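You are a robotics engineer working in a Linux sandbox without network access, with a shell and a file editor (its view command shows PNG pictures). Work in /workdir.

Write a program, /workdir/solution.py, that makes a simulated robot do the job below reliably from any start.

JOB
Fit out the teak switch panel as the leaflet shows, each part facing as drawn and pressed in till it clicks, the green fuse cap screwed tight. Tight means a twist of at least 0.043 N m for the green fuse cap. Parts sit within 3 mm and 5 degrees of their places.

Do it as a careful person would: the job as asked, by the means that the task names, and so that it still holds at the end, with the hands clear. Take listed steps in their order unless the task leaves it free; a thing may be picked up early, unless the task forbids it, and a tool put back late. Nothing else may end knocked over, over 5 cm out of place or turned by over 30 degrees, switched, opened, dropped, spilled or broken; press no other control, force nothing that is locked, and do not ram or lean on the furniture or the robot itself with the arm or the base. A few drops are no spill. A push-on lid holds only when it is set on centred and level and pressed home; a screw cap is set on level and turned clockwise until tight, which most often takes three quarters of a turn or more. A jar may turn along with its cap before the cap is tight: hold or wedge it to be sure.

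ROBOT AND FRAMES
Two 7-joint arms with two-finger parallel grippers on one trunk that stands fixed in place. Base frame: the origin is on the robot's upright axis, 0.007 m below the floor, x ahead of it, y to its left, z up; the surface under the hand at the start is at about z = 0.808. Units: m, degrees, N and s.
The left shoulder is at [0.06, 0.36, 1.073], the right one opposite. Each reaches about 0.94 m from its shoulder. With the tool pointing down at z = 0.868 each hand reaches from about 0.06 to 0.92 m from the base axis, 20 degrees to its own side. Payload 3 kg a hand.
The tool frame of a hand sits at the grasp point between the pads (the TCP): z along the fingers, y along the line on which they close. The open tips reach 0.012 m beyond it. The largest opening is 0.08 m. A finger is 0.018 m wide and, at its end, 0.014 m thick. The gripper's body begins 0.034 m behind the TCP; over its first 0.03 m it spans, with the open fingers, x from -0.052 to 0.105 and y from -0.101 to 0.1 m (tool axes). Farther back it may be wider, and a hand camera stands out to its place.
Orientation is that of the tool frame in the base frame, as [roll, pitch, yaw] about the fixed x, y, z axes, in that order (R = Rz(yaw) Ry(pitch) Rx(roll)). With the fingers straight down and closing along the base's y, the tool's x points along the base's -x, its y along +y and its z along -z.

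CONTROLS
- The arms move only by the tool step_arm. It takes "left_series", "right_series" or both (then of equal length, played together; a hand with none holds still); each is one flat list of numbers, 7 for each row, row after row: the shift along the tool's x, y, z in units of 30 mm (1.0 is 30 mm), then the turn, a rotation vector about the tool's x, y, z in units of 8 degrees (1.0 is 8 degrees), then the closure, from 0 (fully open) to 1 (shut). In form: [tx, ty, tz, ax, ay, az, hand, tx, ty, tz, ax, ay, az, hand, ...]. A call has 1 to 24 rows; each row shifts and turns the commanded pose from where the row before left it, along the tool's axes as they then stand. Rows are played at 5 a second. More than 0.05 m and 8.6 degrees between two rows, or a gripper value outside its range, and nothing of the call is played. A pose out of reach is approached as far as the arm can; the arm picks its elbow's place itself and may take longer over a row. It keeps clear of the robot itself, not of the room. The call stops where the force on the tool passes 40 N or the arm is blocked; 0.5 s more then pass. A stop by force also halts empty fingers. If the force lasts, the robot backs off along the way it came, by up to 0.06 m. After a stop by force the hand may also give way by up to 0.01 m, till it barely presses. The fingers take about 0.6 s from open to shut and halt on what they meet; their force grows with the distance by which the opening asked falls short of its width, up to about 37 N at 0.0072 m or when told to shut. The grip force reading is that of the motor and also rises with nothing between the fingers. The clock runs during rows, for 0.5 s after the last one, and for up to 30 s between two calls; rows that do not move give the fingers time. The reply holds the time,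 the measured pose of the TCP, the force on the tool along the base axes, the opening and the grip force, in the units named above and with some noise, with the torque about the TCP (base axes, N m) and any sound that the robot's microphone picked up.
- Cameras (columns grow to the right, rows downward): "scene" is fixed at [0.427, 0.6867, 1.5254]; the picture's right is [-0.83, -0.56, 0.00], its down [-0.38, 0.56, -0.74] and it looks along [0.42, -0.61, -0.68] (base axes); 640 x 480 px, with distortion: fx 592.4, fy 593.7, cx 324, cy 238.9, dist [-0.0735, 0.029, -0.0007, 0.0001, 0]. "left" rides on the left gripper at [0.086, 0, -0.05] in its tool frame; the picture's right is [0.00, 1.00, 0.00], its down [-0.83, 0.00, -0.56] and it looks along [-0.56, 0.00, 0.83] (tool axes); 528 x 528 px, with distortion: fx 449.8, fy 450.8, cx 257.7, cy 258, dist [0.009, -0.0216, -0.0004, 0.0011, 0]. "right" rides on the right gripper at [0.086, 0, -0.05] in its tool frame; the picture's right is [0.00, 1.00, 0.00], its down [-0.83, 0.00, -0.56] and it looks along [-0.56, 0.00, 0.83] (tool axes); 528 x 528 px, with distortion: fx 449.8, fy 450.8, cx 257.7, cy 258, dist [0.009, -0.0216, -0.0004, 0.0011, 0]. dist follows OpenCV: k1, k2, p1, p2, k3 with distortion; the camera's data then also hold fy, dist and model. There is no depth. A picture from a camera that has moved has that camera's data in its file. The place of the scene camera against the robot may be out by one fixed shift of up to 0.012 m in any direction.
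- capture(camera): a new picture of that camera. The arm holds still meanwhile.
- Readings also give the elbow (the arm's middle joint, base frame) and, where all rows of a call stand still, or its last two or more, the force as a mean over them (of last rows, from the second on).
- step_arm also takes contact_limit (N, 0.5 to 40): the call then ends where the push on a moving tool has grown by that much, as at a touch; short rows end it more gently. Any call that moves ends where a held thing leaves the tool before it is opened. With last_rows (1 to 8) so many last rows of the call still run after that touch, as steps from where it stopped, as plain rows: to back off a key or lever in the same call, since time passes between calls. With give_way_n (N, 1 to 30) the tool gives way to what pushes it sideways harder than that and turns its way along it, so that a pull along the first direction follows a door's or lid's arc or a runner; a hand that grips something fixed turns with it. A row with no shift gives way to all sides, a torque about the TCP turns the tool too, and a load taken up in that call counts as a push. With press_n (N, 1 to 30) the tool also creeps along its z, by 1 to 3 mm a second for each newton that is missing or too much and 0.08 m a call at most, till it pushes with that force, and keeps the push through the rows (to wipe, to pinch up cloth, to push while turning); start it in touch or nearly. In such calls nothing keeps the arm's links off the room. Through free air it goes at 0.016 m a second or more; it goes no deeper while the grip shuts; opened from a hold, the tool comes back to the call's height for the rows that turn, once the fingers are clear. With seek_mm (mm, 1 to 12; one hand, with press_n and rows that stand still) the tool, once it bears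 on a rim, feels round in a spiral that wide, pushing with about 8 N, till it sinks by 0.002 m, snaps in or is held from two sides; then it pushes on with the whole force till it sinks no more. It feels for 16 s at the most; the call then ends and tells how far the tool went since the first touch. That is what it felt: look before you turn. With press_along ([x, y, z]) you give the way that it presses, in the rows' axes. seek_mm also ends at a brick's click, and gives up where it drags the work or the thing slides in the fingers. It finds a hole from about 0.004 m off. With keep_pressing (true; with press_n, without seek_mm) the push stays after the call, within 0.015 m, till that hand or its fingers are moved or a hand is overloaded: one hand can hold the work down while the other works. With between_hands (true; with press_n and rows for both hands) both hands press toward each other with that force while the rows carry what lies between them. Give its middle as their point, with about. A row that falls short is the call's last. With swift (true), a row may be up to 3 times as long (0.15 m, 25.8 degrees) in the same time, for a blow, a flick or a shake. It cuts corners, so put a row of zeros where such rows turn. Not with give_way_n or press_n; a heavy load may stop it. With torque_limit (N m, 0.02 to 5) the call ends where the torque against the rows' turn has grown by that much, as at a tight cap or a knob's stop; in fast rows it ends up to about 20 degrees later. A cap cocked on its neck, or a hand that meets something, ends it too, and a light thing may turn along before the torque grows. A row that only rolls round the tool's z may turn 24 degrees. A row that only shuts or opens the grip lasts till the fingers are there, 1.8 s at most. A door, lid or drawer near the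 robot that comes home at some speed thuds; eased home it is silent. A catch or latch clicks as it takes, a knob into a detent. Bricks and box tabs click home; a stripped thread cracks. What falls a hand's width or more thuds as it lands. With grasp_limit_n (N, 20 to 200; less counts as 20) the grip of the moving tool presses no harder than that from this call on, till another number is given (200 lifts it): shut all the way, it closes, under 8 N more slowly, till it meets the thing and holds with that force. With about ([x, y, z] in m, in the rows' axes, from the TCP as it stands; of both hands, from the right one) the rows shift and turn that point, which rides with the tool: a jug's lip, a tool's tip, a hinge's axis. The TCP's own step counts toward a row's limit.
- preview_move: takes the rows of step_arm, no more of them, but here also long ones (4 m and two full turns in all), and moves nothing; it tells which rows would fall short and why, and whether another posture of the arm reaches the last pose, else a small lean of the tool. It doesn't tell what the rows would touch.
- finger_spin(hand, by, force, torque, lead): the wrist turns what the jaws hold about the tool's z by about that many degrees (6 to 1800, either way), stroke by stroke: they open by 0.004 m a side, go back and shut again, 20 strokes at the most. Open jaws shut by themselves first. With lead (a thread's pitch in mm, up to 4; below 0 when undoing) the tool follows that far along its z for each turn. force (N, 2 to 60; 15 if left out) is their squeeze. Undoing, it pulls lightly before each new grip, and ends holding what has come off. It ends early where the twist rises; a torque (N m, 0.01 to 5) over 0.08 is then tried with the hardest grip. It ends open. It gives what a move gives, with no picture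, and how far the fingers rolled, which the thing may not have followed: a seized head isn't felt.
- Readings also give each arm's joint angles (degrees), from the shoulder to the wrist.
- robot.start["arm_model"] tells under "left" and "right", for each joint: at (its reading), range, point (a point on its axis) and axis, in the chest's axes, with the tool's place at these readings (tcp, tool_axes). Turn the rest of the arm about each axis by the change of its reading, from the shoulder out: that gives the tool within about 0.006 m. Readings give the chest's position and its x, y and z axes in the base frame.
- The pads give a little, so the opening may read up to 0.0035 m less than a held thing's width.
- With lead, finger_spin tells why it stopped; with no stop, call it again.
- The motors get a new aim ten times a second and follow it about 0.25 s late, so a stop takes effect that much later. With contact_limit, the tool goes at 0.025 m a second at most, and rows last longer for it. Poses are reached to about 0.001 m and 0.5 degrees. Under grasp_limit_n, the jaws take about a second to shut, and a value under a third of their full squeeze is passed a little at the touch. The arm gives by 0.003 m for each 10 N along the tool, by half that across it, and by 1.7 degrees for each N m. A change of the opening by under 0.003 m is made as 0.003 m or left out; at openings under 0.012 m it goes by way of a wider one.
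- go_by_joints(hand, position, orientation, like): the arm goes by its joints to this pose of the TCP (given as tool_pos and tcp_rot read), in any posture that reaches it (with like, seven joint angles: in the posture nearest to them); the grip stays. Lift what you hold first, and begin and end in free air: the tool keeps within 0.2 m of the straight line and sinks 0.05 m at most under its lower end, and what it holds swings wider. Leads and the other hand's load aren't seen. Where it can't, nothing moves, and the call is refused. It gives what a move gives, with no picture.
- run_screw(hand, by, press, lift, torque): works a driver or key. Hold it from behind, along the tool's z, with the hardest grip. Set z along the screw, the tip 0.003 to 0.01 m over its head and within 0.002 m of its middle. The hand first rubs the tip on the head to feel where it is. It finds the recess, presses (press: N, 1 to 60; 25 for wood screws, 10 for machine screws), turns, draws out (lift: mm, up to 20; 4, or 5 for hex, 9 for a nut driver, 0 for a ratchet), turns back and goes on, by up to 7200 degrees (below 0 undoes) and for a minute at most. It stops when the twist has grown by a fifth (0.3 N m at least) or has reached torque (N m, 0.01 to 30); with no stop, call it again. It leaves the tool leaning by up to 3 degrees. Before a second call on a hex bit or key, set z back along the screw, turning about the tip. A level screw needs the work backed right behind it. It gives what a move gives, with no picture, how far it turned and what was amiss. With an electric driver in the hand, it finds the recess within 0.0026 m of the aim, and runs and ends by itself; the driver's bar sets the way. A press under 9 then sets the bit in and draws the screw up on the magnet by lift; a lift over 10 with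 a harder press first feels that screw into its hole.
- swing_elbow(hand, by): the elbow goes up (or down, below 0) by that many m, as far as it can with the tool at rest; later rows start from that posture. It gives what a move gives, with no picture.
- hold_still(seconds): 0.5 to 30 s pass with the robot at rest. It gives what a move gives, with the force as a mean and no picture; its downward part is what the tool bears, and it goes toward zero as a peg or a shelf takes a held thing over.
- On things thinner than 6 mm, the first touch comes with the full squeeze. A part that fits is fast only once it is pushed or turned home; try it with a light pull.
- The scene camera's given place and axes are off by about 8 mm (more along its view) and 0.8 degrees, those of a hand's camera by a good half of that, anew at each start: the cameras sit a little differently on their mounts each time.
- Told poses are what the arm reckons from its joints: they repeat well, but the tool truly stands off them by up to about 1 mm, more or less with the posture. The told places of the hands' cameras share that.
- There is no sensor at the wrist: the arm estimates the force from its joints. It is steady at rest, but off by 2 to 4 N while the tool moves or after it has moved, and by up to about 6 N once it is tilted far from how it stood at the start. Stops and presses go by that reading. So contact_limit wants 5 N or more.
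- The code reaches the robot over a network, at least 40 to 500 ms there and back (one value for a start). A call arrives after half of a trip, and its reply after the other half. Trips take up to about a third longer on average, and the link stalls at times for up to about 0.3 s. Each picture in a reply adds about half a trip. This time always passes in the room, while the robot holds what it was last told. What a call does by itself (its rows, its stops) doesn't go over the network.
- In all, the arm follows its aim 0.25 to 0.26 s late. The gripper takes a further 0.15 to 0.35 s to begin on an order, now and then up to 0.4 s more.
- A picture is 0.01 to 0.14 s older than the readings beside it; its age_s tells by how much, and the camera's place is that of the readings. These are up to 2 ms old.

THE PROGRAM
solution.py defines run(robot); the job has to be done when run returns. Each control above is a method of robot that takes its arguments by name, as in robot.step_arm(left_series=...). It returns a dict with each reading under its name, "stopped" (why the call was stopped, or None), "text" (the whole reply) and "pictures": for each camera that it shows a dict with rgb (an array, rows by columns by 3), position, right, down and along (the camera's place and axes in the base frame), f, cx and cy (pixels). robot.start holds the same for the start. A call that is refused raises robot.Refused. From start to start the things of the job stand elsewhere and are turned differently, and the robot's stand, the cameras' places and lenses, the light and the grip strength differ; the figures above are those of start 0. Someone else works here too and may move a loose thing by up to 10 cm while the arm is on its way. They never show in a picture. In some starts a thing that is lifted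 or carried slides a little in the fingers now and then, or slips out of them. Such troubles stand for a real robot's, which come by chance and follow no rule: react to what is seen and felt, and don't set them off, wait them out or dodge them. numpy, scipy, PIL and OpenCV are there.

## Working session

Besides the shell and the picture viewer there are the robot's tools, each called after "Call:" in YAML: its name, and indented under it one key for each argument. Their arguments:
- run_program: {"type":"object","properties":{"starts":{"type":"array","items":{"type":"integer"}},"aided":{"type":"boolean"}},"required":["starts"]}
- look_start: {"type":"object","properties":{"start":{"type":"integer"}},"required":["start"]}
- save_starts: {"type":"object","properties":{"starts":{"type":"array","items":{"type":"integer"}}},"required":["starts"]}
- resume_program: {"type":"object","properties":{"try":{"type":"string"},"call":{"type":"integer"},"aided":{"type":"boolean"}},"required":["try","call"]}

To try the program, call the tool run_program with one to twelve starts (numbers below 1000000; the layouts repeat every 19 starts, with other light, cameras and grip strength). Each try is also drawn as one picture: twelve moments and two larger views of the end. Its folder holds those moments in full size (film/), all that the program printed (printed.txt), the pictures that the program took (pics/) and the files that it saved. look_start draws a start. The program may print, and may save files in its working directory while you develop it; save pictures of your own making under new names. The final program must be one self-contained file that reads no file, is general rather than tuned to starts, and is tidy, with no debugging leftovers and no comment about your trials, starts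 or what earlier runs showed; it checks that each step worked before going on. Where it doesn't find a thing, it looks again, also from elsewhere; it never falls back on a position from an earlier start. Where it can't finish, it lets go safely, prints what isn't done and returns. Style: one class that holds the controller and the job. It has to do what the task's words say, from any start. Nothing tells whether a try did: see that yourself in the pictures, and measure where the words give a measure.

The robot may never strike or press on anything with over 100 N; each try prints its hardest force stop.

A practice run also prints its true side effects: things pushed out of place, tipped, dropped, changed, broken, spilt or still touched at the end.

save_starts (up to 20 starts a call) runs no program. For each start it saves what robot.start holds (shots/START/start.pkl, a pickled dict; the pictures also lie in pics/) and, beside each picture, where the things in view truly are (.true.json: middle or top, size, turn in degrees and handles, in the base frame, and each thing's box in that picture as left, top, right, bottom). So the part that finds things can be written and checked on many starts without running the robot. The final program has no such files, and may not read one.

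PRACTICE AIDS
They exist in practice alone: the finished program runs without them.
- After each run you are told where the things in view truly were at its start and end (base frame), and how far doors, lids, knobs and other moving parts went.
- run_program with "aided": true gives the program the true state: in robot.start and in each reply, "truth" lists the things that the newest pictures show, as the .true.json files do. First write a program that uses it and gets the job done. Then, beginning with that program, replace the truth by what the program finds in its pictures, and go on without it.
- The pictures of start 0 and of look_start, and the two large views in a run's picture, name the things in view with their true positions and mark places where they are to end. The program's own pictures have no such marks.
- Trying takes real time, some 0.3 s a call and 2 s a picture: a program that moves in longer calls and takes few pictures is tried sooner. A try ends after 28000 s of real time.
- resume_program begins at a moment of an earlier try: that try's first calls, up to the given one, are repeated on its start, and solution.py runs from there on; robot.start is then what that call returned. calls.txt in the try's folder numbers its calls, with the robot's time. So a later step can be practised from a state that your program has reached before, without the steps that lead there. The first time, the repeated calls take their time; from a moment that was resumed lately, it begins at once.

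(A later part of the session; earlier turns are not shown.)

```bash
cd /workdir && ls -la . src && wc -l src/*.py
```

```text
.:
total 72040
drwxr-xr-x  9 agent agent     4096 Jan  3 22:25 .
drwxr-xr-x 22 root  root      4096 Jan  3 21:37 ..
-rw-r--r--  1 agent agent     2946 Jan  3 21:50 ba.py
-rw-r--r--  1 agent agent     3429 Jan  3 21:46 base.py
-rw-r--r--  1 agent agent    12559 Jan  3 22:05 cal.pkl
-rw-r--r--  1 agent agent 34419372 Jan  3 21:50 cal3.pkl
-rw-r--r--  1 agent agent 34419372 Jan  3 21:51 cal3z.pkl
-rw-r--r--  1 agent agent  4641347 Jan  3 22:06 col.pkl
-rw-r--r--  1 agent agent     4129 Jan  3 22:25 dev.py
-rw-r--r--  1 agent agent      896 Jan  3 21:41 exp1.py
-rw-r--r--  1 agent agent     1311 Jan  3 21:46 exp2.py
-rw-r--r--  1 agent agent     2288 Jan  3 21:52 exp3.py
-rw-r--r--  1 agent agent     3617 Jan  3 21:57 exp4.py
-rw-r--r--  1 agent agent    63207 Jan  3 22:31 found.pkl
-rw-r--r--  1 agent agent     1991 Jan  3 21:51 meas.py
-rw-r--r--  1 agent agent      621 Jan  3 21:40 mont.py
-rw-r--r--  1 agent agent      457 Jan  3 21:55 mount3.pkl
drwxr-xr-x  2 agent agent     4096 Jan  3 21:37 pics
-rw-r--r--  1 agent agent    50858 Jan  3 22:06 refined.pkl
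drwxr-xr-x 25 agent agent     4096 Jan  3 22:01 runs
drwxr-xr-x 41 agent agent     4096 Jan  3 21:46 shots
-rw-r--r--  1 agent agent      450 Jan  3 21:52 show.py
-rw-r--r--  1 agent agent    22661 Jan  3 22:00 solution.py
drwxr-xr-x  2 agent agent     4096 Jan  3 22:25 src
drwxr-xr-x  3 agent agent     4096 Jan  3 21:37 start0
drwxr-xr-x  2 agent agent     4096 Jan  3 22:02 sur
-rw-r--r--  1 agent agent     1254 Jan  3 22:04 t_cal.py
-rw-r--r--  1 agent agent     1511 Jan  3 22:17 t_col.py
-rw-r--r--  1 agent agent     1143 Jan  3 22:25 t_det.py
-rw-r--r--  1 agent agent     1184 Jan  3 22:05 t_fit.py
-rw-r--r--  1 agent agent      922 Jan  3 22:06 t_furn.py
-rw-r--r--  1 agent agent      698 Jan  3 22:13 t_miss.py
-rw-r--r--  1 agent agent     1588 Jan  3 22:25 t_plan.py
drwxr-xr-x  2 agent agent     4096 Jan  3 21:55 v

src:
total 80
drwxr-xr-x 2 agent agent  4096 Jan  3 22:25 .
drwxr-xr-x 9 agent agent  4096 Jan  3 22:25 ..
-rw-r--r-- 1 agent agent  1937 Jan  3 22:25 a_geometry.py
-rw-r--r-- 1 agent agent 10256 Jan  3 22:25 b_shapes.py
-rw-r--r-- 1 agent agent  9136 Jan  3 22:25 c_vision.py
-rw-r--r-- 1 agent agent  7061 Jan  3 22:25 c_vision2.py
-rw-r--r-- 1 agent agent  8207 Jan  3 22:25 d_arm.py
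-rw-r--r-- 1 agent agent  7191 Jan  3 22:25 e_control.py
-rw-r--r-- 1 agent agent  8100 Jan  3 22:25 f_looking.py
-rw-r--r-- 1 agent agent  4592 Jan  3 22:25 g_planning.py
   86 src/a_geometry.py
  221 src/b_shapes.py
  184 src/c_vision.py
  147 src/c_vision2.py
  174 src/d_arm.py
  135 src/e_control.py
  136 src/f_looking.py
   72 src/g_planning.py
 1155 total
```

```bash
cd /workdir && cat src/a_geometry.py src/b_shapes.py
```

```text
"""Fits out the teak switch panel as its leaflet shows."""
import functools
import itertools
from collections import Counter
from types import SimpleNamespace as Record

import cv2
import numpy as np
from scipy.ndimage import maximum_filter
from scipy.optimize import least_squares
from scipy.spatial import ConvexHull
from scipy.spatial.transform import Rotation

MM = 0.001
UNITS = np.r_[np.full(3, MM), np.full(3, np.radians(1))]


# Rigid motions, as 4 x 4 matrices.

def shift(x=0.0, y=0.0, z=0.0):
    T = np.eye(4)
    T[:3, 3] = x, y, z
    return T


def turn(axis, degrees):
    i, j = {"x": (1, 2), "y": (2, 0), "z": (0, 1)}[axis]
    c, s = np.cos(np.radians(degrees)), np.sin(np.radians(degrees))
    T = np.eye(4)
    T[i, i], T[i, j], T[j, i], T[j, j] = c, -s, s, c
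    return T


def rigid(R, p):
    T = shift(*p)
    T[:3, :3] = R
    return T


def nudge(v):
    """The motion given by a shift v[:3] and a rotation vector v[3:]."""
    return rigid(cv2.Rodrigues(np.array(v[3:], float))[0], v[:3])


def inverse(T):
    return rigid(T[:3, :3].T, -T[:3, :3].T @ T[:3, 3])


def apply(T, points):
    return np.asarray(points) @ T[:3, :3].T + T[:3, 3]


def apply_each(poses, points):
    return points @ poses[:, :3, :3].transpose(0, 2, 1) + poses[:, None, :3, 3]


def rotvec(R):
    return Rotation.from_matrix(R).as_rotvec()


def angle(A, B):
    cosine = (np.sum(A[:3, :3] * B[:3, :3]) - 1) / 2
    return np.degrees(np.arccos(np.clip(cosine, -1, 1)))


def distance(A, B):
    return np.linalg.norm(A[:3, 3] - B[:3, 3])


def heading(v):
    return np.degrees(np.arctan2(v[1], v[0]))


def unit(v):
    return v / (np.linalg.norm(v, axis=-1, keepdims=True) + 1e-12)


def across(v, axis):
    """The direction of what is left of v at right angles to an axis."""
    return unit(v - (v * axis).sum(-1, keepdims=True) * axis)


def between(a, b):
    return np.degrees(np.arccos(np.clip((a * b).sum(-1), -1, 1)))


# Shapes, drawn in millimetres. A part's z points out of the panel and its x to the far side;
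# its origin lies on the face that bears on the seat.

def rectangle(length, width, x=0.0, y=0.0):
    return np.array([[-1, -1], [1, -1], [1, 1], [-1, 1]]) * [length / 2, width / 2] + [x, y]


def circle(diameter, x=0.0, y=0.0):
    a = np.linspace(0, 2 * np.pi, 24 if diameter > 10 else 12, endpoint=False)
    return np.c_[np.cos(a), np.sin(a)] * diameter / 2 + [x, y]


def lifted(outline, z):
    """An outline at a height, which may be a function of x."""
    return np.c_[outline, z(outline[:, 0]) if callable(z) else np.full(len(outline), z)] * MM


def prism(paint, outline, bottom, top):
    low, high = lifted(outline, bottom), lifted(outline, top)
    sides = [np.array([low[i - 1], low[i], high[i], high[i - 1]]) for i in range(len(low))]
    return Record(paint=paint, faces=[high, low[::-1]] + sides)


def decal(paint, outline, z):
    return Record(paint=paint, faces=[lifted(outline, z)])


def plane_of(face):
    normal = unit(np.cross(face[1] - face[0], face[2] - face[1]) / MM ** 2)
    return np.r_[normal, -normal @ face[0]]


def depth(planes, points):
    """How far points lie outside a convex solid; below zero inside."""
    return (points @ planes[:, :3].T + planes[:, 3]).max(-1)


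def border_of(face):
    outward = unit(np.cross(np.roll(face, -1, 0) - face, plane_of(face)[:3]))
    return np.c_[outward, -(outward * face).sum(1)]


def spread(low, high, step):
    count = max(1, round((high - low) / step))
    return low + (np.arange(count) + 0.5) * (high - low) / count


def dots_on(face, step):
    u = unit(face[1] - face[0])
    axes = np.array([u, np.cross(plane_of(face)[:3], u)])
    flat = (face - face[0]) @ axes.T
    ranges = [spread(low, high, step) for low, high in zip(flat.min(0), flat.max(0))]
    dots = np.array(list(itertools.product(*ranges))) @ axes + face[0]
    return dots[depth(border_of(face), dots) < 0]


def shape(*pieces, step=1.5):
    """Convex pieces and decals, sampled along their edges and over their faces."""
    solids = [p for p in pieces if len(p.faces) > 1]
    hulls = [np.array([plane_of(face) for face in p.faces]) for p in solids]
    edges, dots = [], []
    for number, piece in enumerate(pieces):
        sides = {}
        for face in piece.faces:
            normal = plane_of(face)[:3]
            for a, b in zip(face, np.roll(face, -1, 0)):
                sides.setdefault(frozenset((tuple(a), tuple(b))), [a, b]).append(normal)
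            on_face = dots_on(face, step * MM * (2.5 if len(piece.faces) > 1 else 1))
            for (cover,) in (p.faces for p in pieces[number + 1:] if len(p.faces) == 1):
                apart = np.abs(depth(plane_of(cover)[None], on_face)) > 0.3 * MM
                on_face = on_face[apart | (depth(border_of(cover), on_face) > MM)]
            dots += [np.r_[dot, normal, number] for dot in on_face]
        for a, b, *normals in sides.values():
            for t in spread(0, 1, step * MM / np.linalg.norm(b - a)):
                edges.append(np.r_[a + t * (b - a), unit(b - a), normals[0], normals[-1], number])
    edges, dots = np.array(edges), np.array(dots)
    for hull in hulls:
        edges = edges[depth(hull, edges[:, :3]) > -0.05 * MM]
        dots = dots[depth(hull, dots[:, :3] + 0.1 * MM * dots[:, 3:6]) > 0]
    corners = np.vstack([face for p in solids for face in p.faces[:2]])
    paints = np.array([list(PAINTS).index(p.paint) for p in pieces])
    low, high = corners.min(0), corners.max(0)
    return Record(
        hulls=hulls, corners=corners, low=low, high=high, middle=(low + high) / 2,
        radius=np.linalg.norm(high - low) / 2,
        edge=edges[:, :3], edge_way=edges[:, 3:6], edge_faces=edges[:, 6:12].reshape(-1, 2, 3),
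        edge_paint=paints[edges[:, 12].astype(int)],
        dot=dots[:, :3], dot_normal=dots[:, 3:6], dot_paint=paints[dots[:, 6].astype(int)],
        dot_area=(2.5 * step) ** 2)


def module(paint, width, *details):
    return shape(prism("body", rectangle(38, width - 4), -22, 0),
                 prism(paint, rectangle(45, width), 0, 11), *details)


def rocker(x):
    return 12.7 + x * 1.5 / 19


def dial_dot(number):
    a = np.radians(100 - 50 * number)
    return decal("hole", circle(1.6 + 0.6 * number, 18 * np.cos(a), 18 * np.sin(a)), 11)


# Lightness, redness and blueness of an upward face, as logarithms against the cream of the table
# cloth, and then the spread of each.
PAINTS = {
    "white": (0.21, -0.04, 0.045, 0.11, 0.025, 0.04),
    "silver": (0.0, -0.05, 0.07, 0.11, 0.025, 0.04),
    "grey": (-0.22, -0.05, 0.065, 0.13, 0.025, 0.045),
    "body": (-0.62, -0.05, 0.07, 0.16, 0.025, 0.05),
    "black": (-1.05, -0.035, 0.035, 0.19, 0.035, 0.07),
    "steel": (-0.5, -0.03, -0.02, 0.3, 0.04, 0.06),
    "hole": (-1.3, 0.0, -0.03, 0.7, 0.1, 0.12),
    "red": (-0.7, 0.95, -0.12, 0.22, 0.2, 0.1),
    "orange": (-0.55, 0.55, -0.8, 0.25, 0.15, 0.35),
    "yellow": (-0.45, 0.14, -1.15, 0.25, 0.04, 0.3),
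    "green": (-0.83, -0.63, -0.48, 0.2, 0.17, 0.16),
    "sky": (-0.35, -0.43, 0.3, 0.15, 0.08, 0.06),
    "blue": (-0.55, -0.4, 0.52, 0.17, 0.12, 0.09),
    "beech": (-0.42, 0.18, -0.38, 0.22, 0.04, 0.09),
    "teak": (-0.9, 0.25, -0.25, 0.3, 0.08, 0.12),
}
PAINT_TONES = np.array(list(PAINTS.values()))
SIDE_SHADE = np.array([-0.6, 0.07, -0.1, 0.13, 0.05, 0.04])

SHAPES = {
    "pilot lamp": module("white", 22, prism("orange", rectangle(28, 14), 11, 13)),
    "fuse holder": module("black", 22, decal("hole", circle(6), 11)),
    "switch": module("white", 22, prism("white", rectangle(38, 19), 10, rocker),
                     decal("red", rectangle(5, 14, 14.5), rocker)),
    "blank": module("grey", 22),
    "bell push": module("blue", 22, prism("white", circle(15), 11, 14)),
    "regulator": module("silver", 45, prism("steel", circle(5), 11, 20), *map(dial_dot, range(5))),
    "main switch": module("red", 45, prism("red", rectangle(38, 42), 10, rocker),
                          decal("white", rectangle(5, 36.5, 14.5), rocker)),
    "socket": module("white", 45, decal("hole", circle(6.5, 12), 11),
                     decal("hole", circle(5, -5.5, 9.5), 11),
                     decal("hole", circle(5, -5.5, -9.5), 11)),
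    "cover frame": shape(*(prism("sky", rectangle(6.8, 208, x), 0, 9.8) for x in (-26.6, 26.6)),
                         *(prism("sky", rectangle(46.4, 11.5, 0, y), 0, 9.8) for y in (-98.25, 98.25)),
                         step=3),
    "socket guard": shape(prism("yellow", rectangle(22, 32), 0, 2),
                          prism("yellow", rectangle(11.2, 21.2), 2, 15.2),
                          *(prism("yellow", circle(4.2, 0, y), -8, 0) for y in (-9.5, 9.5)), step=1),
    "knob": shape(prism("black", circle(26.3), 0.3, 15.7), step=1),
    "fuse cap": shape(prism("green", circle(18.2), 0.2, 15.8), prism("steel", circle(5), -7.6, 0.2),
                      step=0.8),
    "block": shape(prism("beech", rectangle(90, 40, 25), -13.7, 0), decal("hole", circle(7.3), 0),
                   decal("hole", circle(6, 40.5), 0), decal("hole", circle(6, 59.5), 0), step=2),
}
TURNS_ALIKE = {name: 2 for name in SHAPES} | {"knob": 24, "fuse cap": 24} | dict.fromkeys(
    ("switch", "regulator", "main switch", "socket", "block"), 1)

# The leaflet: the two rows from left to right, the far row first.
ROWS = {42.5: ["pilot lamp", "fuse holder", "switch", "switch", "switch", "switch", "regulator"],
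        -42.5: ["main switch", "blank", "switch", "socket", "switch", "bell push"]}
WIDE = ("regulator", "main switch", "socket")
NARROW = ("pilot lamp", "fuse holder", "switch", "blank", "bell push")
PITCH = 23
PANEL_HEIGHT = 45.7 * MM


def slots():
    """Each module's name and the middle and width of its slot, in the leaflet's order."""
    for x, names in ROWS.items():
        y = 4 * PITCH
        for name in names:
            width = PITCH * (2 if name in WIDE else 1)
            yield name, x, y - width / 2, width - 4
            y -= width


def seats():
    """Where each part goes on the panel, in the leaflet's order.

    A part meets the rim when it is entry over its seat, and may be let go from loose on.
    """
    places = {}
    for name, x, y, _ in slots():
        places[name] = shift(x * MM, y * MM)
        yield Record(name=name, place=places[name], entry=22 * MM, loose=14 * MM)
    for x in ROWS:
        yield Record(name="cover frame", place=shift(x * MM), entry=11 * MM, loose=0)
    for name, under, x, entry in (("socket guard", "socket", -5.5, 8), ("knob", "regulator", 0, 9),
                                  ("fuse cap", "fuse holder", 0, 8)):
        yield Record(name=name, place=places[under] @ shift(x * MM, 0, 11 * MM), entry=entry * MM, loose=0)


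BLOCK_HOLES = {"fuse cap": shift(), "socket guard": shift(50 * MM) @ turn("z", 90)}
PANEL = shape(prism("teak", rectangle(185, 250), -45.7, -0.6),
              decal("yellow", rectangle(10, 60, -83), -0.4),
              *(decal("body", rectangle(56, 204, x), 0) for x in ROWS),
              *(decal("hole", rectangle(38.8, width, x, y), 0) for _, x, y, width in slots()), step=3)
LEAFLET = shape(prism("white", rectangle(297, 420, 148.5), -1, 0), step=30)
LEAFLET_PLACE = shift(0.132, 0, 0.005) @ turn("y", -70)
TABLE_MIDDLE, TABLE_HALF = np.array([0.0637, 0]), np.array([0.21, 0.4])



@functools.cache
def rests(name):
    """The poses in which a part can rest on a level top, the upright one first."""
    form = SHAPES[name]
    planes = ConvexHull(form.corners - form.dot.mean(0)).equations
    downs, heights = planes[:, :3], -planes[:, 3]
    stable = downs[depth(planes, downs * heights[:, None]) < 1e-8]
    poses = []
    for down in stable[np.argsort(stable[:, 2])]:
        if all((pose @ alike)[2, :3] @ down > -0.99 for pose in poses for alike in symmetries(name)):
            pose = turn("y", 180 - np.degrees(np.arccos(down[2]))) @ turn("z", -heading(down.round(6)))
            x, y, _ = apply(pose, form.middle)
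            poses.append(shift(-x, -y, -apply(pose, form.corners)[:, 2].min()) @ pose)
    return poses[:1] if name in ("block", "cover frame") else poses


def symmetries(name):
    return [turn("z", a) for a in np.arange(TURNS_ALIKE[name]) * 360 / TURNS_ALIKE[name]]
```

```bash
cd /workdir && cat src/d_arm.py src/e_control.py
```

```text
# The arms and hands.

DOWN = np.diag([-1.0, 1.0, -1.0, 1.0])
OPEN = 0.08
PLAY = 9 * MM
UPPER_ARM, FOREARM, FOREARM_CRANK, WRIST_OFFSET, TOOL_LENGTH = 0.3266, 0.3928, 0.2116, 0.088, 0.207
FINGER = shape(prism("black", rectangle(19, 15.5, 0, 7.6), -8, 12.3),
               prism("white", rectangle(21, 22, 0, 16), -40, -8), step=10)


def lattice(xs, ys, zs):
    return np.array(list(itertools.product(xs, ys, zs))) * MM


FINGER_POINTS = np.vstack([lattice((-5.5, 0, 5.5), (0, 5, 10), [12]),
                           lattice((-9, 0, 9), (0, 7, 14), (9, 0)),
                           lattice((-10, 0, 10), (0, 9, 18), [-10]),
                           lattice((-10.5, 0, 10.5), (0, 13, 26), (-22, -33))])
BODY_POINTS = np.vstack([lattice((-19, 0, 19), np.linspace(-101, 101, 13), [-34]),
                         lattice((-26, 26), np.linspace(-103, 103, 11), [-60]),
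                         lattice((-32, 32), np.linspace(-104, 104, 11), (-85, -105)),
                         lattice((80, 105), (-13, 13), (-45, -72)),
                         lattice((45, 62), [0], [-60]),
                         *(lifted(circle(96), z)[::2] for z in (-115, -150, -185, -220))])
BALL_POINTS = 0.055 * unit(lattice((-1, 0, 1), (-1, 0, 1), (-1.5, -0.3)))
MARGINS = np.array([1.5, 3.5, 7, 14]) * MM
BARRED, HIT = 20, 500
NEARNESS_COSTS = {"fingers": (HIT, 0.6, 0.2, 0), "body": (HIT, HIT, 2, 0.5), "wrist": (HIT, HIT, BARRED, 2),
                  "load": (HIT, BARRED, 5, 1)}


def posture(arm, poses):
    """How the arm stands, elbow up, at each tool pose, and how near to its limits that is."""
    z = poses[:, :3, 2]
    flange = poses[:, :3, 3] - TOOL_LENGTH * z
    back = arm.shoulder - flange + [0, 0, 0.05]
    for _ in range(7):
        side = across(back, z)
        wrist = flange + WRIST_OFFSET * side
        length = np.linalg.norm(arm.shoulder - wrist, axis=1, keepdims=True)
        line = (arm.shoulder - wrist) / length
        cosine = (FOREARM ** 2 + length ** 2 - UPPER_ARM ** 2) / (2 * FOREARM * length)
        rise = np.arccos(np.clip(cosine, -1, 1)) + FOREARM_CRANK
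        back = np.cos(rise) * line + np.sin(rise) * across(np.array([0, 0, 1]), line)
    spare = UPPER_ARM + FOREARM - length[:, 0]
    bend = between(-back, z)
    roll = between(across(z, back), across(line, back))
    spin = (arm.side * heading(np.einsum("nk,nkj->jn", side, poses[:, :3, :2])) + 225) % 360 - 180
    leeway = np.array([(spare - 0.005) / 0.025, (bend - 12) / 20, (150 - roll) / 50, (158 - abs(spin)) / 30])
    return Record(leeway=leeway, spin=spin, wrist=wrist, back=back, hinge=np.cross(side, z))


def lean(degrees, toward):
    """The turn that swings a downward tool's tip toward a compass direction."""
    return turn("z", toward) @ turn("y", -degrees) @ turn("z", -toward)


def lean_and_yaw(pose):
    z = pose[:3, 2]
    swing = lean(between(z, np.array([0, 0, -1])), heading(z))
    return rotvec(swing[:3, :3]), heading(-(swing.T @ pose)[:, 0])


def straight(start, goal, stride=0.04, sweep=7.5):
    """Evenly spaced poses after start, up to goal."""
    count = int(max(distance(start, goal) / stride, angle(start, goal) / sweep)) + 1
    spin = rotvec(start[:3, :3].T @ goal[:3, :3])
    way = goal[:3, 3] - start[:3, 3]
    return [shift(*way * t) @ start @ nudge(np.r_[0, 0, 0, spin * t])
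            for t in np.arange(1, count + 1) / count]


def through(stops):
    """Poses along stops that are given as position, lean and yaw, with a pause at each."""
    poses = []
    for start, goal in zip(stops, stops[1:]):
        way = goal - start
        turned = np.hypot(np.degrees(np.linalg.norm(way[3:6])), way[6])
        count = int(max(np.linalg.norm(way[:3]) / 0.025, turned / 7)) + 1
        for t in [*np.arange(1, count + 1) / count, 1]:
            poses.append(nudge((start + t * way)[:6]) @ turn("z", start[6] + t * way[6]) @ DOWN)
    return np.array(poses)


def row(start, goal, opening):
    step = inverse(start) @ goal
    return [*step[:3, 3] / 0.03, *np.degrees(rotvec(step[:3, :3])) / 8, 1 - opening / OPEN]


def grips(name):
    """Where a part can be pinched: the axis of closing, the width, a cost, and places for the TCP."""
    round_places = [(0, 0, 14), (0, 0, 15.5), (0, 6, 9), (0, -6, 9), (0, 6, 14.5), (0, -6, 14.5)]
    if name == "cover frame":
        return [("x", 60, abs(y) / 50, [(0, y, 14), (0, y, 15.5)]) for y in range(-90, 91, 15)]
    if name == "socket guard":
        places = [(0, 0, 15.5), (0, 0, 17)]
        return [("x", 11.2, 0, places), ("y", 21.2, 0.3, places + [(6, 0, 16.5), (-6, 0, 16.5)]),
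                ("y", 32, 3, [(5, 0, 3), (-5, 0, 3), (0, 0, 6)])]
    if name in ("knob", "fuse cap"):
        return [("x", 2 * SHAPES[name].high[0] / MM, 0, round_places)]
    top = min(SHAPES[name].high[2] / MM, 13.5)
    return [("x", 45, 0, [(0, 0, 8), (0, 0, 14), (0, 4.5, 7), (0, -4.5, 7)]),
            ("y", 45 if name in WIDE else 22, 0.3, [(0, 0, 8), (0, 0, 14)]),
            ("z", 22 + top, 1, [(0, y, (top - 22) / 2) for y in (-5, 5)] if name != "regulator" else [])]


@functools.cache
def grasps(name):
    """Tool poses in a part's frame, with the width and the cost of each."""
    closing = {"x": turn("z", 90) @ DOWN, "y": DOWN, "z": turn("x", 90)}
    found = []
    for axis, width, cost, places in grips(name):
        for place, pitch, flip in itertools.product(places, range(0, 360, 10), (0, 180)):
            grasp = shift(*np.array(place) * MM) @ closing[axis] @ turn("y", pitch) @ turn("z", flip)
            points = apply(grasp, finger_points(np.array([width + 3]) * MM)[0])
            if all(depth(hull, points).min() > 0.5 * MM for hull in SHAPES[name].hulls):
                found.append((grasp, width * MM, cost))
    return Record(**dict(zip(("poses", "widths", "costs"), map(np.array, zip(*found)))))


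def finger_points(openings):
    one = FINGER_POINTS + openings[:, None, None] * [0, 0.5, 0]
    return np.concatenate([one, one * [1, -1, 1]], 1)


# Reliefs: maps of how high things stand, in the table's frame, one for each of the margins.

CELL, CORNER, CELLS = 1.5 * MM, np.array([-0.3, -0.54]), (440, 720)


def raise_relief(relief, form, pose):
    corners = apply(pose, form.corners)[:, :2] - CORNER
    low, high = (np.clip(c / CELL, 0, CELLS).astype(int) for c in (corners.min(0) - 0.025, corners.max(0) + 0.025))
    window = np.s_[low[0]:high[0], low[1]:high[1]]
    cells = (np.moveaxis(np.mgrid[window], 0, -1) + 0.5) * CELL + CORNER
    for hull in form.hulls:
        planes = hull @ inverse(pose)
        up = np.where(abs(planes[:, 2]) < 1e-6, 1e-6, planes[:, 2])
        outside = cells @ planes[:, :2].T + planes[:, 3]
        for layer, margin in zip(relief, MARGINS):
            heights = (margin - outside) / up
            top, bottom = heights[..., up > 0].min(-1), heights[..., up < 0].max(-1)
            layer[window] = np.maximum(layer[window], np.where(top > bottom, top, -1))


def on_table(points, border):
    return (abs(points[..., :2] - TABLE_MIDDLE) < TABLE_HALF - border).all(-1)


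@functools.cache
def room_relief():
    """The table with the panel and the leaflet, the wall behind it and the cabinet on its right."""
    cells = (np.moveaxis(np.indices(CELLS), 0, -1) + 0.5) * CELL + CORNER
    relief = np.full((len(MARGINS), *CELLS), -0.05, np.float32)
    for layer, margin in zip(relief, MARGINS):
        layer[on_table(cells, -margin)] = margin
        layer[cells[..., 1] < margin - 0.44] = margin + 0.095
        layer[cells[..., 0] > 0.278 - margin] = 1
        layer[(cells[..., 0] > 0.23) & (abs(cells[..., 1]) < 0.21 + margin)] = 0.3
    raise_relief(relief, PANEL, shift(z=PANEL_HEIGHT))
    raise_relief(relief, LEAFLET, LEAFLET_PLACE)
    return relief


def nearness(relief, points, costs):
    """For each set of points, the cost of the smallest margin that it fails to keep."""
    i, j = (np.clip((points[..., k] - CORNER[k]) / CELL, 0, CELLS[k] - 1).astype(np.int32) for k in (0, 1))
    total, close = np.zeros(len(points)), np.arange(len(points))
    for layer, cost in zip(relief[::-1], costs[::-1]):
        close = close[(layer[i[close], j[close]] > points[close, :, 2]).any(1)]
        total[close] = cost
    return total


class PanelFitter:
    """The robot's controller, what it has seen of the table, and the steps of the job.

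    A step that does not work out raises RuntimeError.
    """

    def __init__(self, robot):
        self.robot, self.reply = robot, robot.start
        self.arms = [self.new_arm("right", -1), self.new_arm("left", 1)]
        self.seats = list(seats())
        self.panel = self.table = self.leaflet = self.room = self.relief = None
        self.loose, self.fitted = [], []
        self.sounds = ""

    def new_arm(self, name, side):
        chest = rigid(np.transpose(self.reply["chest axes"]), self.reply["chest position"])
        arm = Record(name=name, side=side, shoulder=apply(chest, [0.06, 0.36 * side, 0]),
                     home=chest @ shift(0.4, 0.45 * side, 0.02) @ DOWN, opening=OPEN, held=None, light=(5.1, 0.07, -0.17))
        arm.aim = self.tool(arm)
        arm.mount = arm.told_mount = inverse(arm.aim) @ camera_pose(self.reply["pictures"][name])
        return arm

    # Moving.

    def tool(self, arm):
        facing = Rotation.from_euler("xyz", self.reply[arm.name + "_tcp_rot"], degrees=True)
        return rigid(facing.as_matrix(), self.reply[arm.name + "_tool_pos"])

    def note(self, reply):
        self.reply = reply
        self.sounds += " ".join(line for line in reply["text"].splitlines() if line.startswith("heard"))

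    def play(self, arm, poses, **options):
        """Takes the tool through poses, and tells whether it got there without a stop."""
        for first in range(0, len(poses), 24):
            batch = [arm.aim, *poses[first:first + 24]]
            series = [float(v) for pair in zip(batch, batch[1:]) for v in row(*pair, arm.opening)]
            self.note(self.robot.step_arm(**{arm.name + "_series": series}, **options))
            arm.aim = self.tool(arm) if self.reply["stopped"] else batch[-1]
            if self.reply["stopped"]:
                return False
        return True

    def follow(self, arm, poses):
        """A move through free air."""
        goal = poses[-1]
        for _ in range(3):
            if not self.play(arm, [*poses, goal]):
                raise RuntimeError(f"the {arm.name} arm was stopped: {self.reply['stopped']}")
            if distance(self.tool(arm), goal) < 1.5 * MM and angle(self.tool(arm), goal) < 1.2:
                return
            arm.aim = self.tool(arm)
            poses = straight(arm.aim, goal)
        raise RuntimeError(f"the {arm.name} arm falls short of its aim")

    def steer(self, arm, goal, within=0.2 * MM):
        """Brings the tool to a pose near by as exactly as the joints' friction allows."""
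        self.follow(arm, straight(arm.aim, goal, 8 * MM) + [goal] * 2)
        for gain in (0, 0.6, 0.6, 0, 0.6):
            error = departure(goal, self.tool(arm), goal) * UNITS
            if np.linalg.norm(error * [1, 1, 1, 0.04, 0.04, 0.04]) < within:
                return
            self.play(arm, [goal @ nudge(gain * error) @ inverse(goal) @ arm.aim] * 3)

    def lift(self, arm, height):
        self.play(arm, straight(arm.aim, shift(z=height) @ arm.aim, 0.01))

    def set_grip(self, arm, opening):
        arm.opening = min(opening, OPEN)
        self.play(arm, [arm.aim] * 3)

    def travel(self, arm, goal):
        """Goes to a pose by the way that keeps best clear of the room and of the arm's limits."""
        for other in self.arms:
            if other is not arm and goal is not arm.home and distance(other.aim, other.home) > 0.02:
                self.travel(other, other.home)
        start, end = (np.r_[pose[:3, 3], *lean_and_yaw(pose)] for pose in (arm.aim, goal))
        yaw = start[6] + (end[6] - start[6] + 180) % 360 - 180
        load = None if arm.held is None else apply(inverse(arm.held.grasp), arm.held.form.edge[::4])
        best = Record(cost=np.inf)
        for detours in self.detours(arm, start, end):
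            for end[6], stops in itertools.product((yaw, yaw - np.copysign(360, yaw - start[6])), detours):
                poses = through([start, *(np.r_[s[:6], start[6] + s[6] * (end[6] - start[6])] for s in stops), end])
                opening = arm.opening if arm.held is None else arm.held.width
                costs = self.effort(arm, poses, np.full(len(poses), opening), load, moving=True)
                winding = abs(np.diff(posture(arm, poses).spin)).max() > 90
                cost = 0.05 * len(poses) + (costs - max(costs[0], costs[-1])).clip(0).sum() + 500 * winding
                if cost < best.cost:
                    best = Record(cost=cost, poses=poses)
            if best.cost < 5:
                break
        if best.cost > 400:
            raise RuntimeError(f"no clear way for the {arm.name} arm")
        self.follow(arm, best.poses)

    def detours(self, arm, start, end):
        """Stops to go by, plain ways first. Their yaw is given as a share of the whole turn."""
        def stop(near, z, inward, upright, share):
            place = near[:2] + inward * (np.array([0.58, 0.5 * (near[1] + 0.2 * arm.side)]) - near[:2])
            return np.r_[place, max(z, near[2]), near[3:6] * (1 - upright), share]

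        heights = self.table[2, 3] + np.array([0.085, 0.125, 0.17, 0.23]) if self.panel else [0]
        yield [[]] + [[stop(start, z, 0, 0, 0), stop(end, z, 0, 0, 1)] for z in heights]
        yield [[stop(start, z, 0, 0, 0), stop(start, z, *leaving, share), stop(end, z, *coming, 1 - share),
                stop(end, z, 0, 0, 1)]
               for z in heights[-3:] for share in (0, 0.3)
               for leaving, coming in itertools.product(((0, 1), (0.5, 0), (0.8, 1)), repeat=2)]

    def effort(self, arm, poses, openings, load=None, moving=False):
        """What tool poses cost in nearness to the arm's limits and to things; BARRED or more rules one out."""
        stance = posture(arm, poses)
        costs = ((1 - stance.leeway).clip(0) ** 2).sum(0) + 40 * (-stance.leeway).clip(0).sum(0)
        if self.panel is None:
            return costs
        back = inverse(self.table)
        poses = back @ poses
        centres = [stance.wrist + 0.05 * stance.hinge, stance.wrist - 0.05 * stance.hinge, stance.wrist]
        centres = apply(back, np.stack(centres, 1))[:, :, None]
        groups = [(lambda k: apply_each(poses[k], finger_points(openings[k])), "load" if moving else "fingers"),
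                  (lambda k: apply_each(poses[k], BODY_POINTS), "wrist" if moving else "body"),
                  (lambda k: (centres[k] + BALL_POINTS).reshape(len(k), 3 * len(BALL_POINTS), 3), "wrist")]
        if load is not None:
            groups.append((lambda k: apply_each(poses[k], load), "load"))
        for points, kind in groups:
            live = np.flatnonzero(moving | (costs < BARRED))
            costs[live] += nearness(self.relief, points(live), NEARNESS_COSTS[kind])
        return costs

    def map_out(self, *left_out):
        """Draws the relief of all things but those left out."""
        self.relief = self.room.copy()
        for part in self.loose + self.fitted:
            if not any(part is other for other in left_out):
                raise_relief(self.relief, part.form, inverse(self.table) @ part.pose)
```

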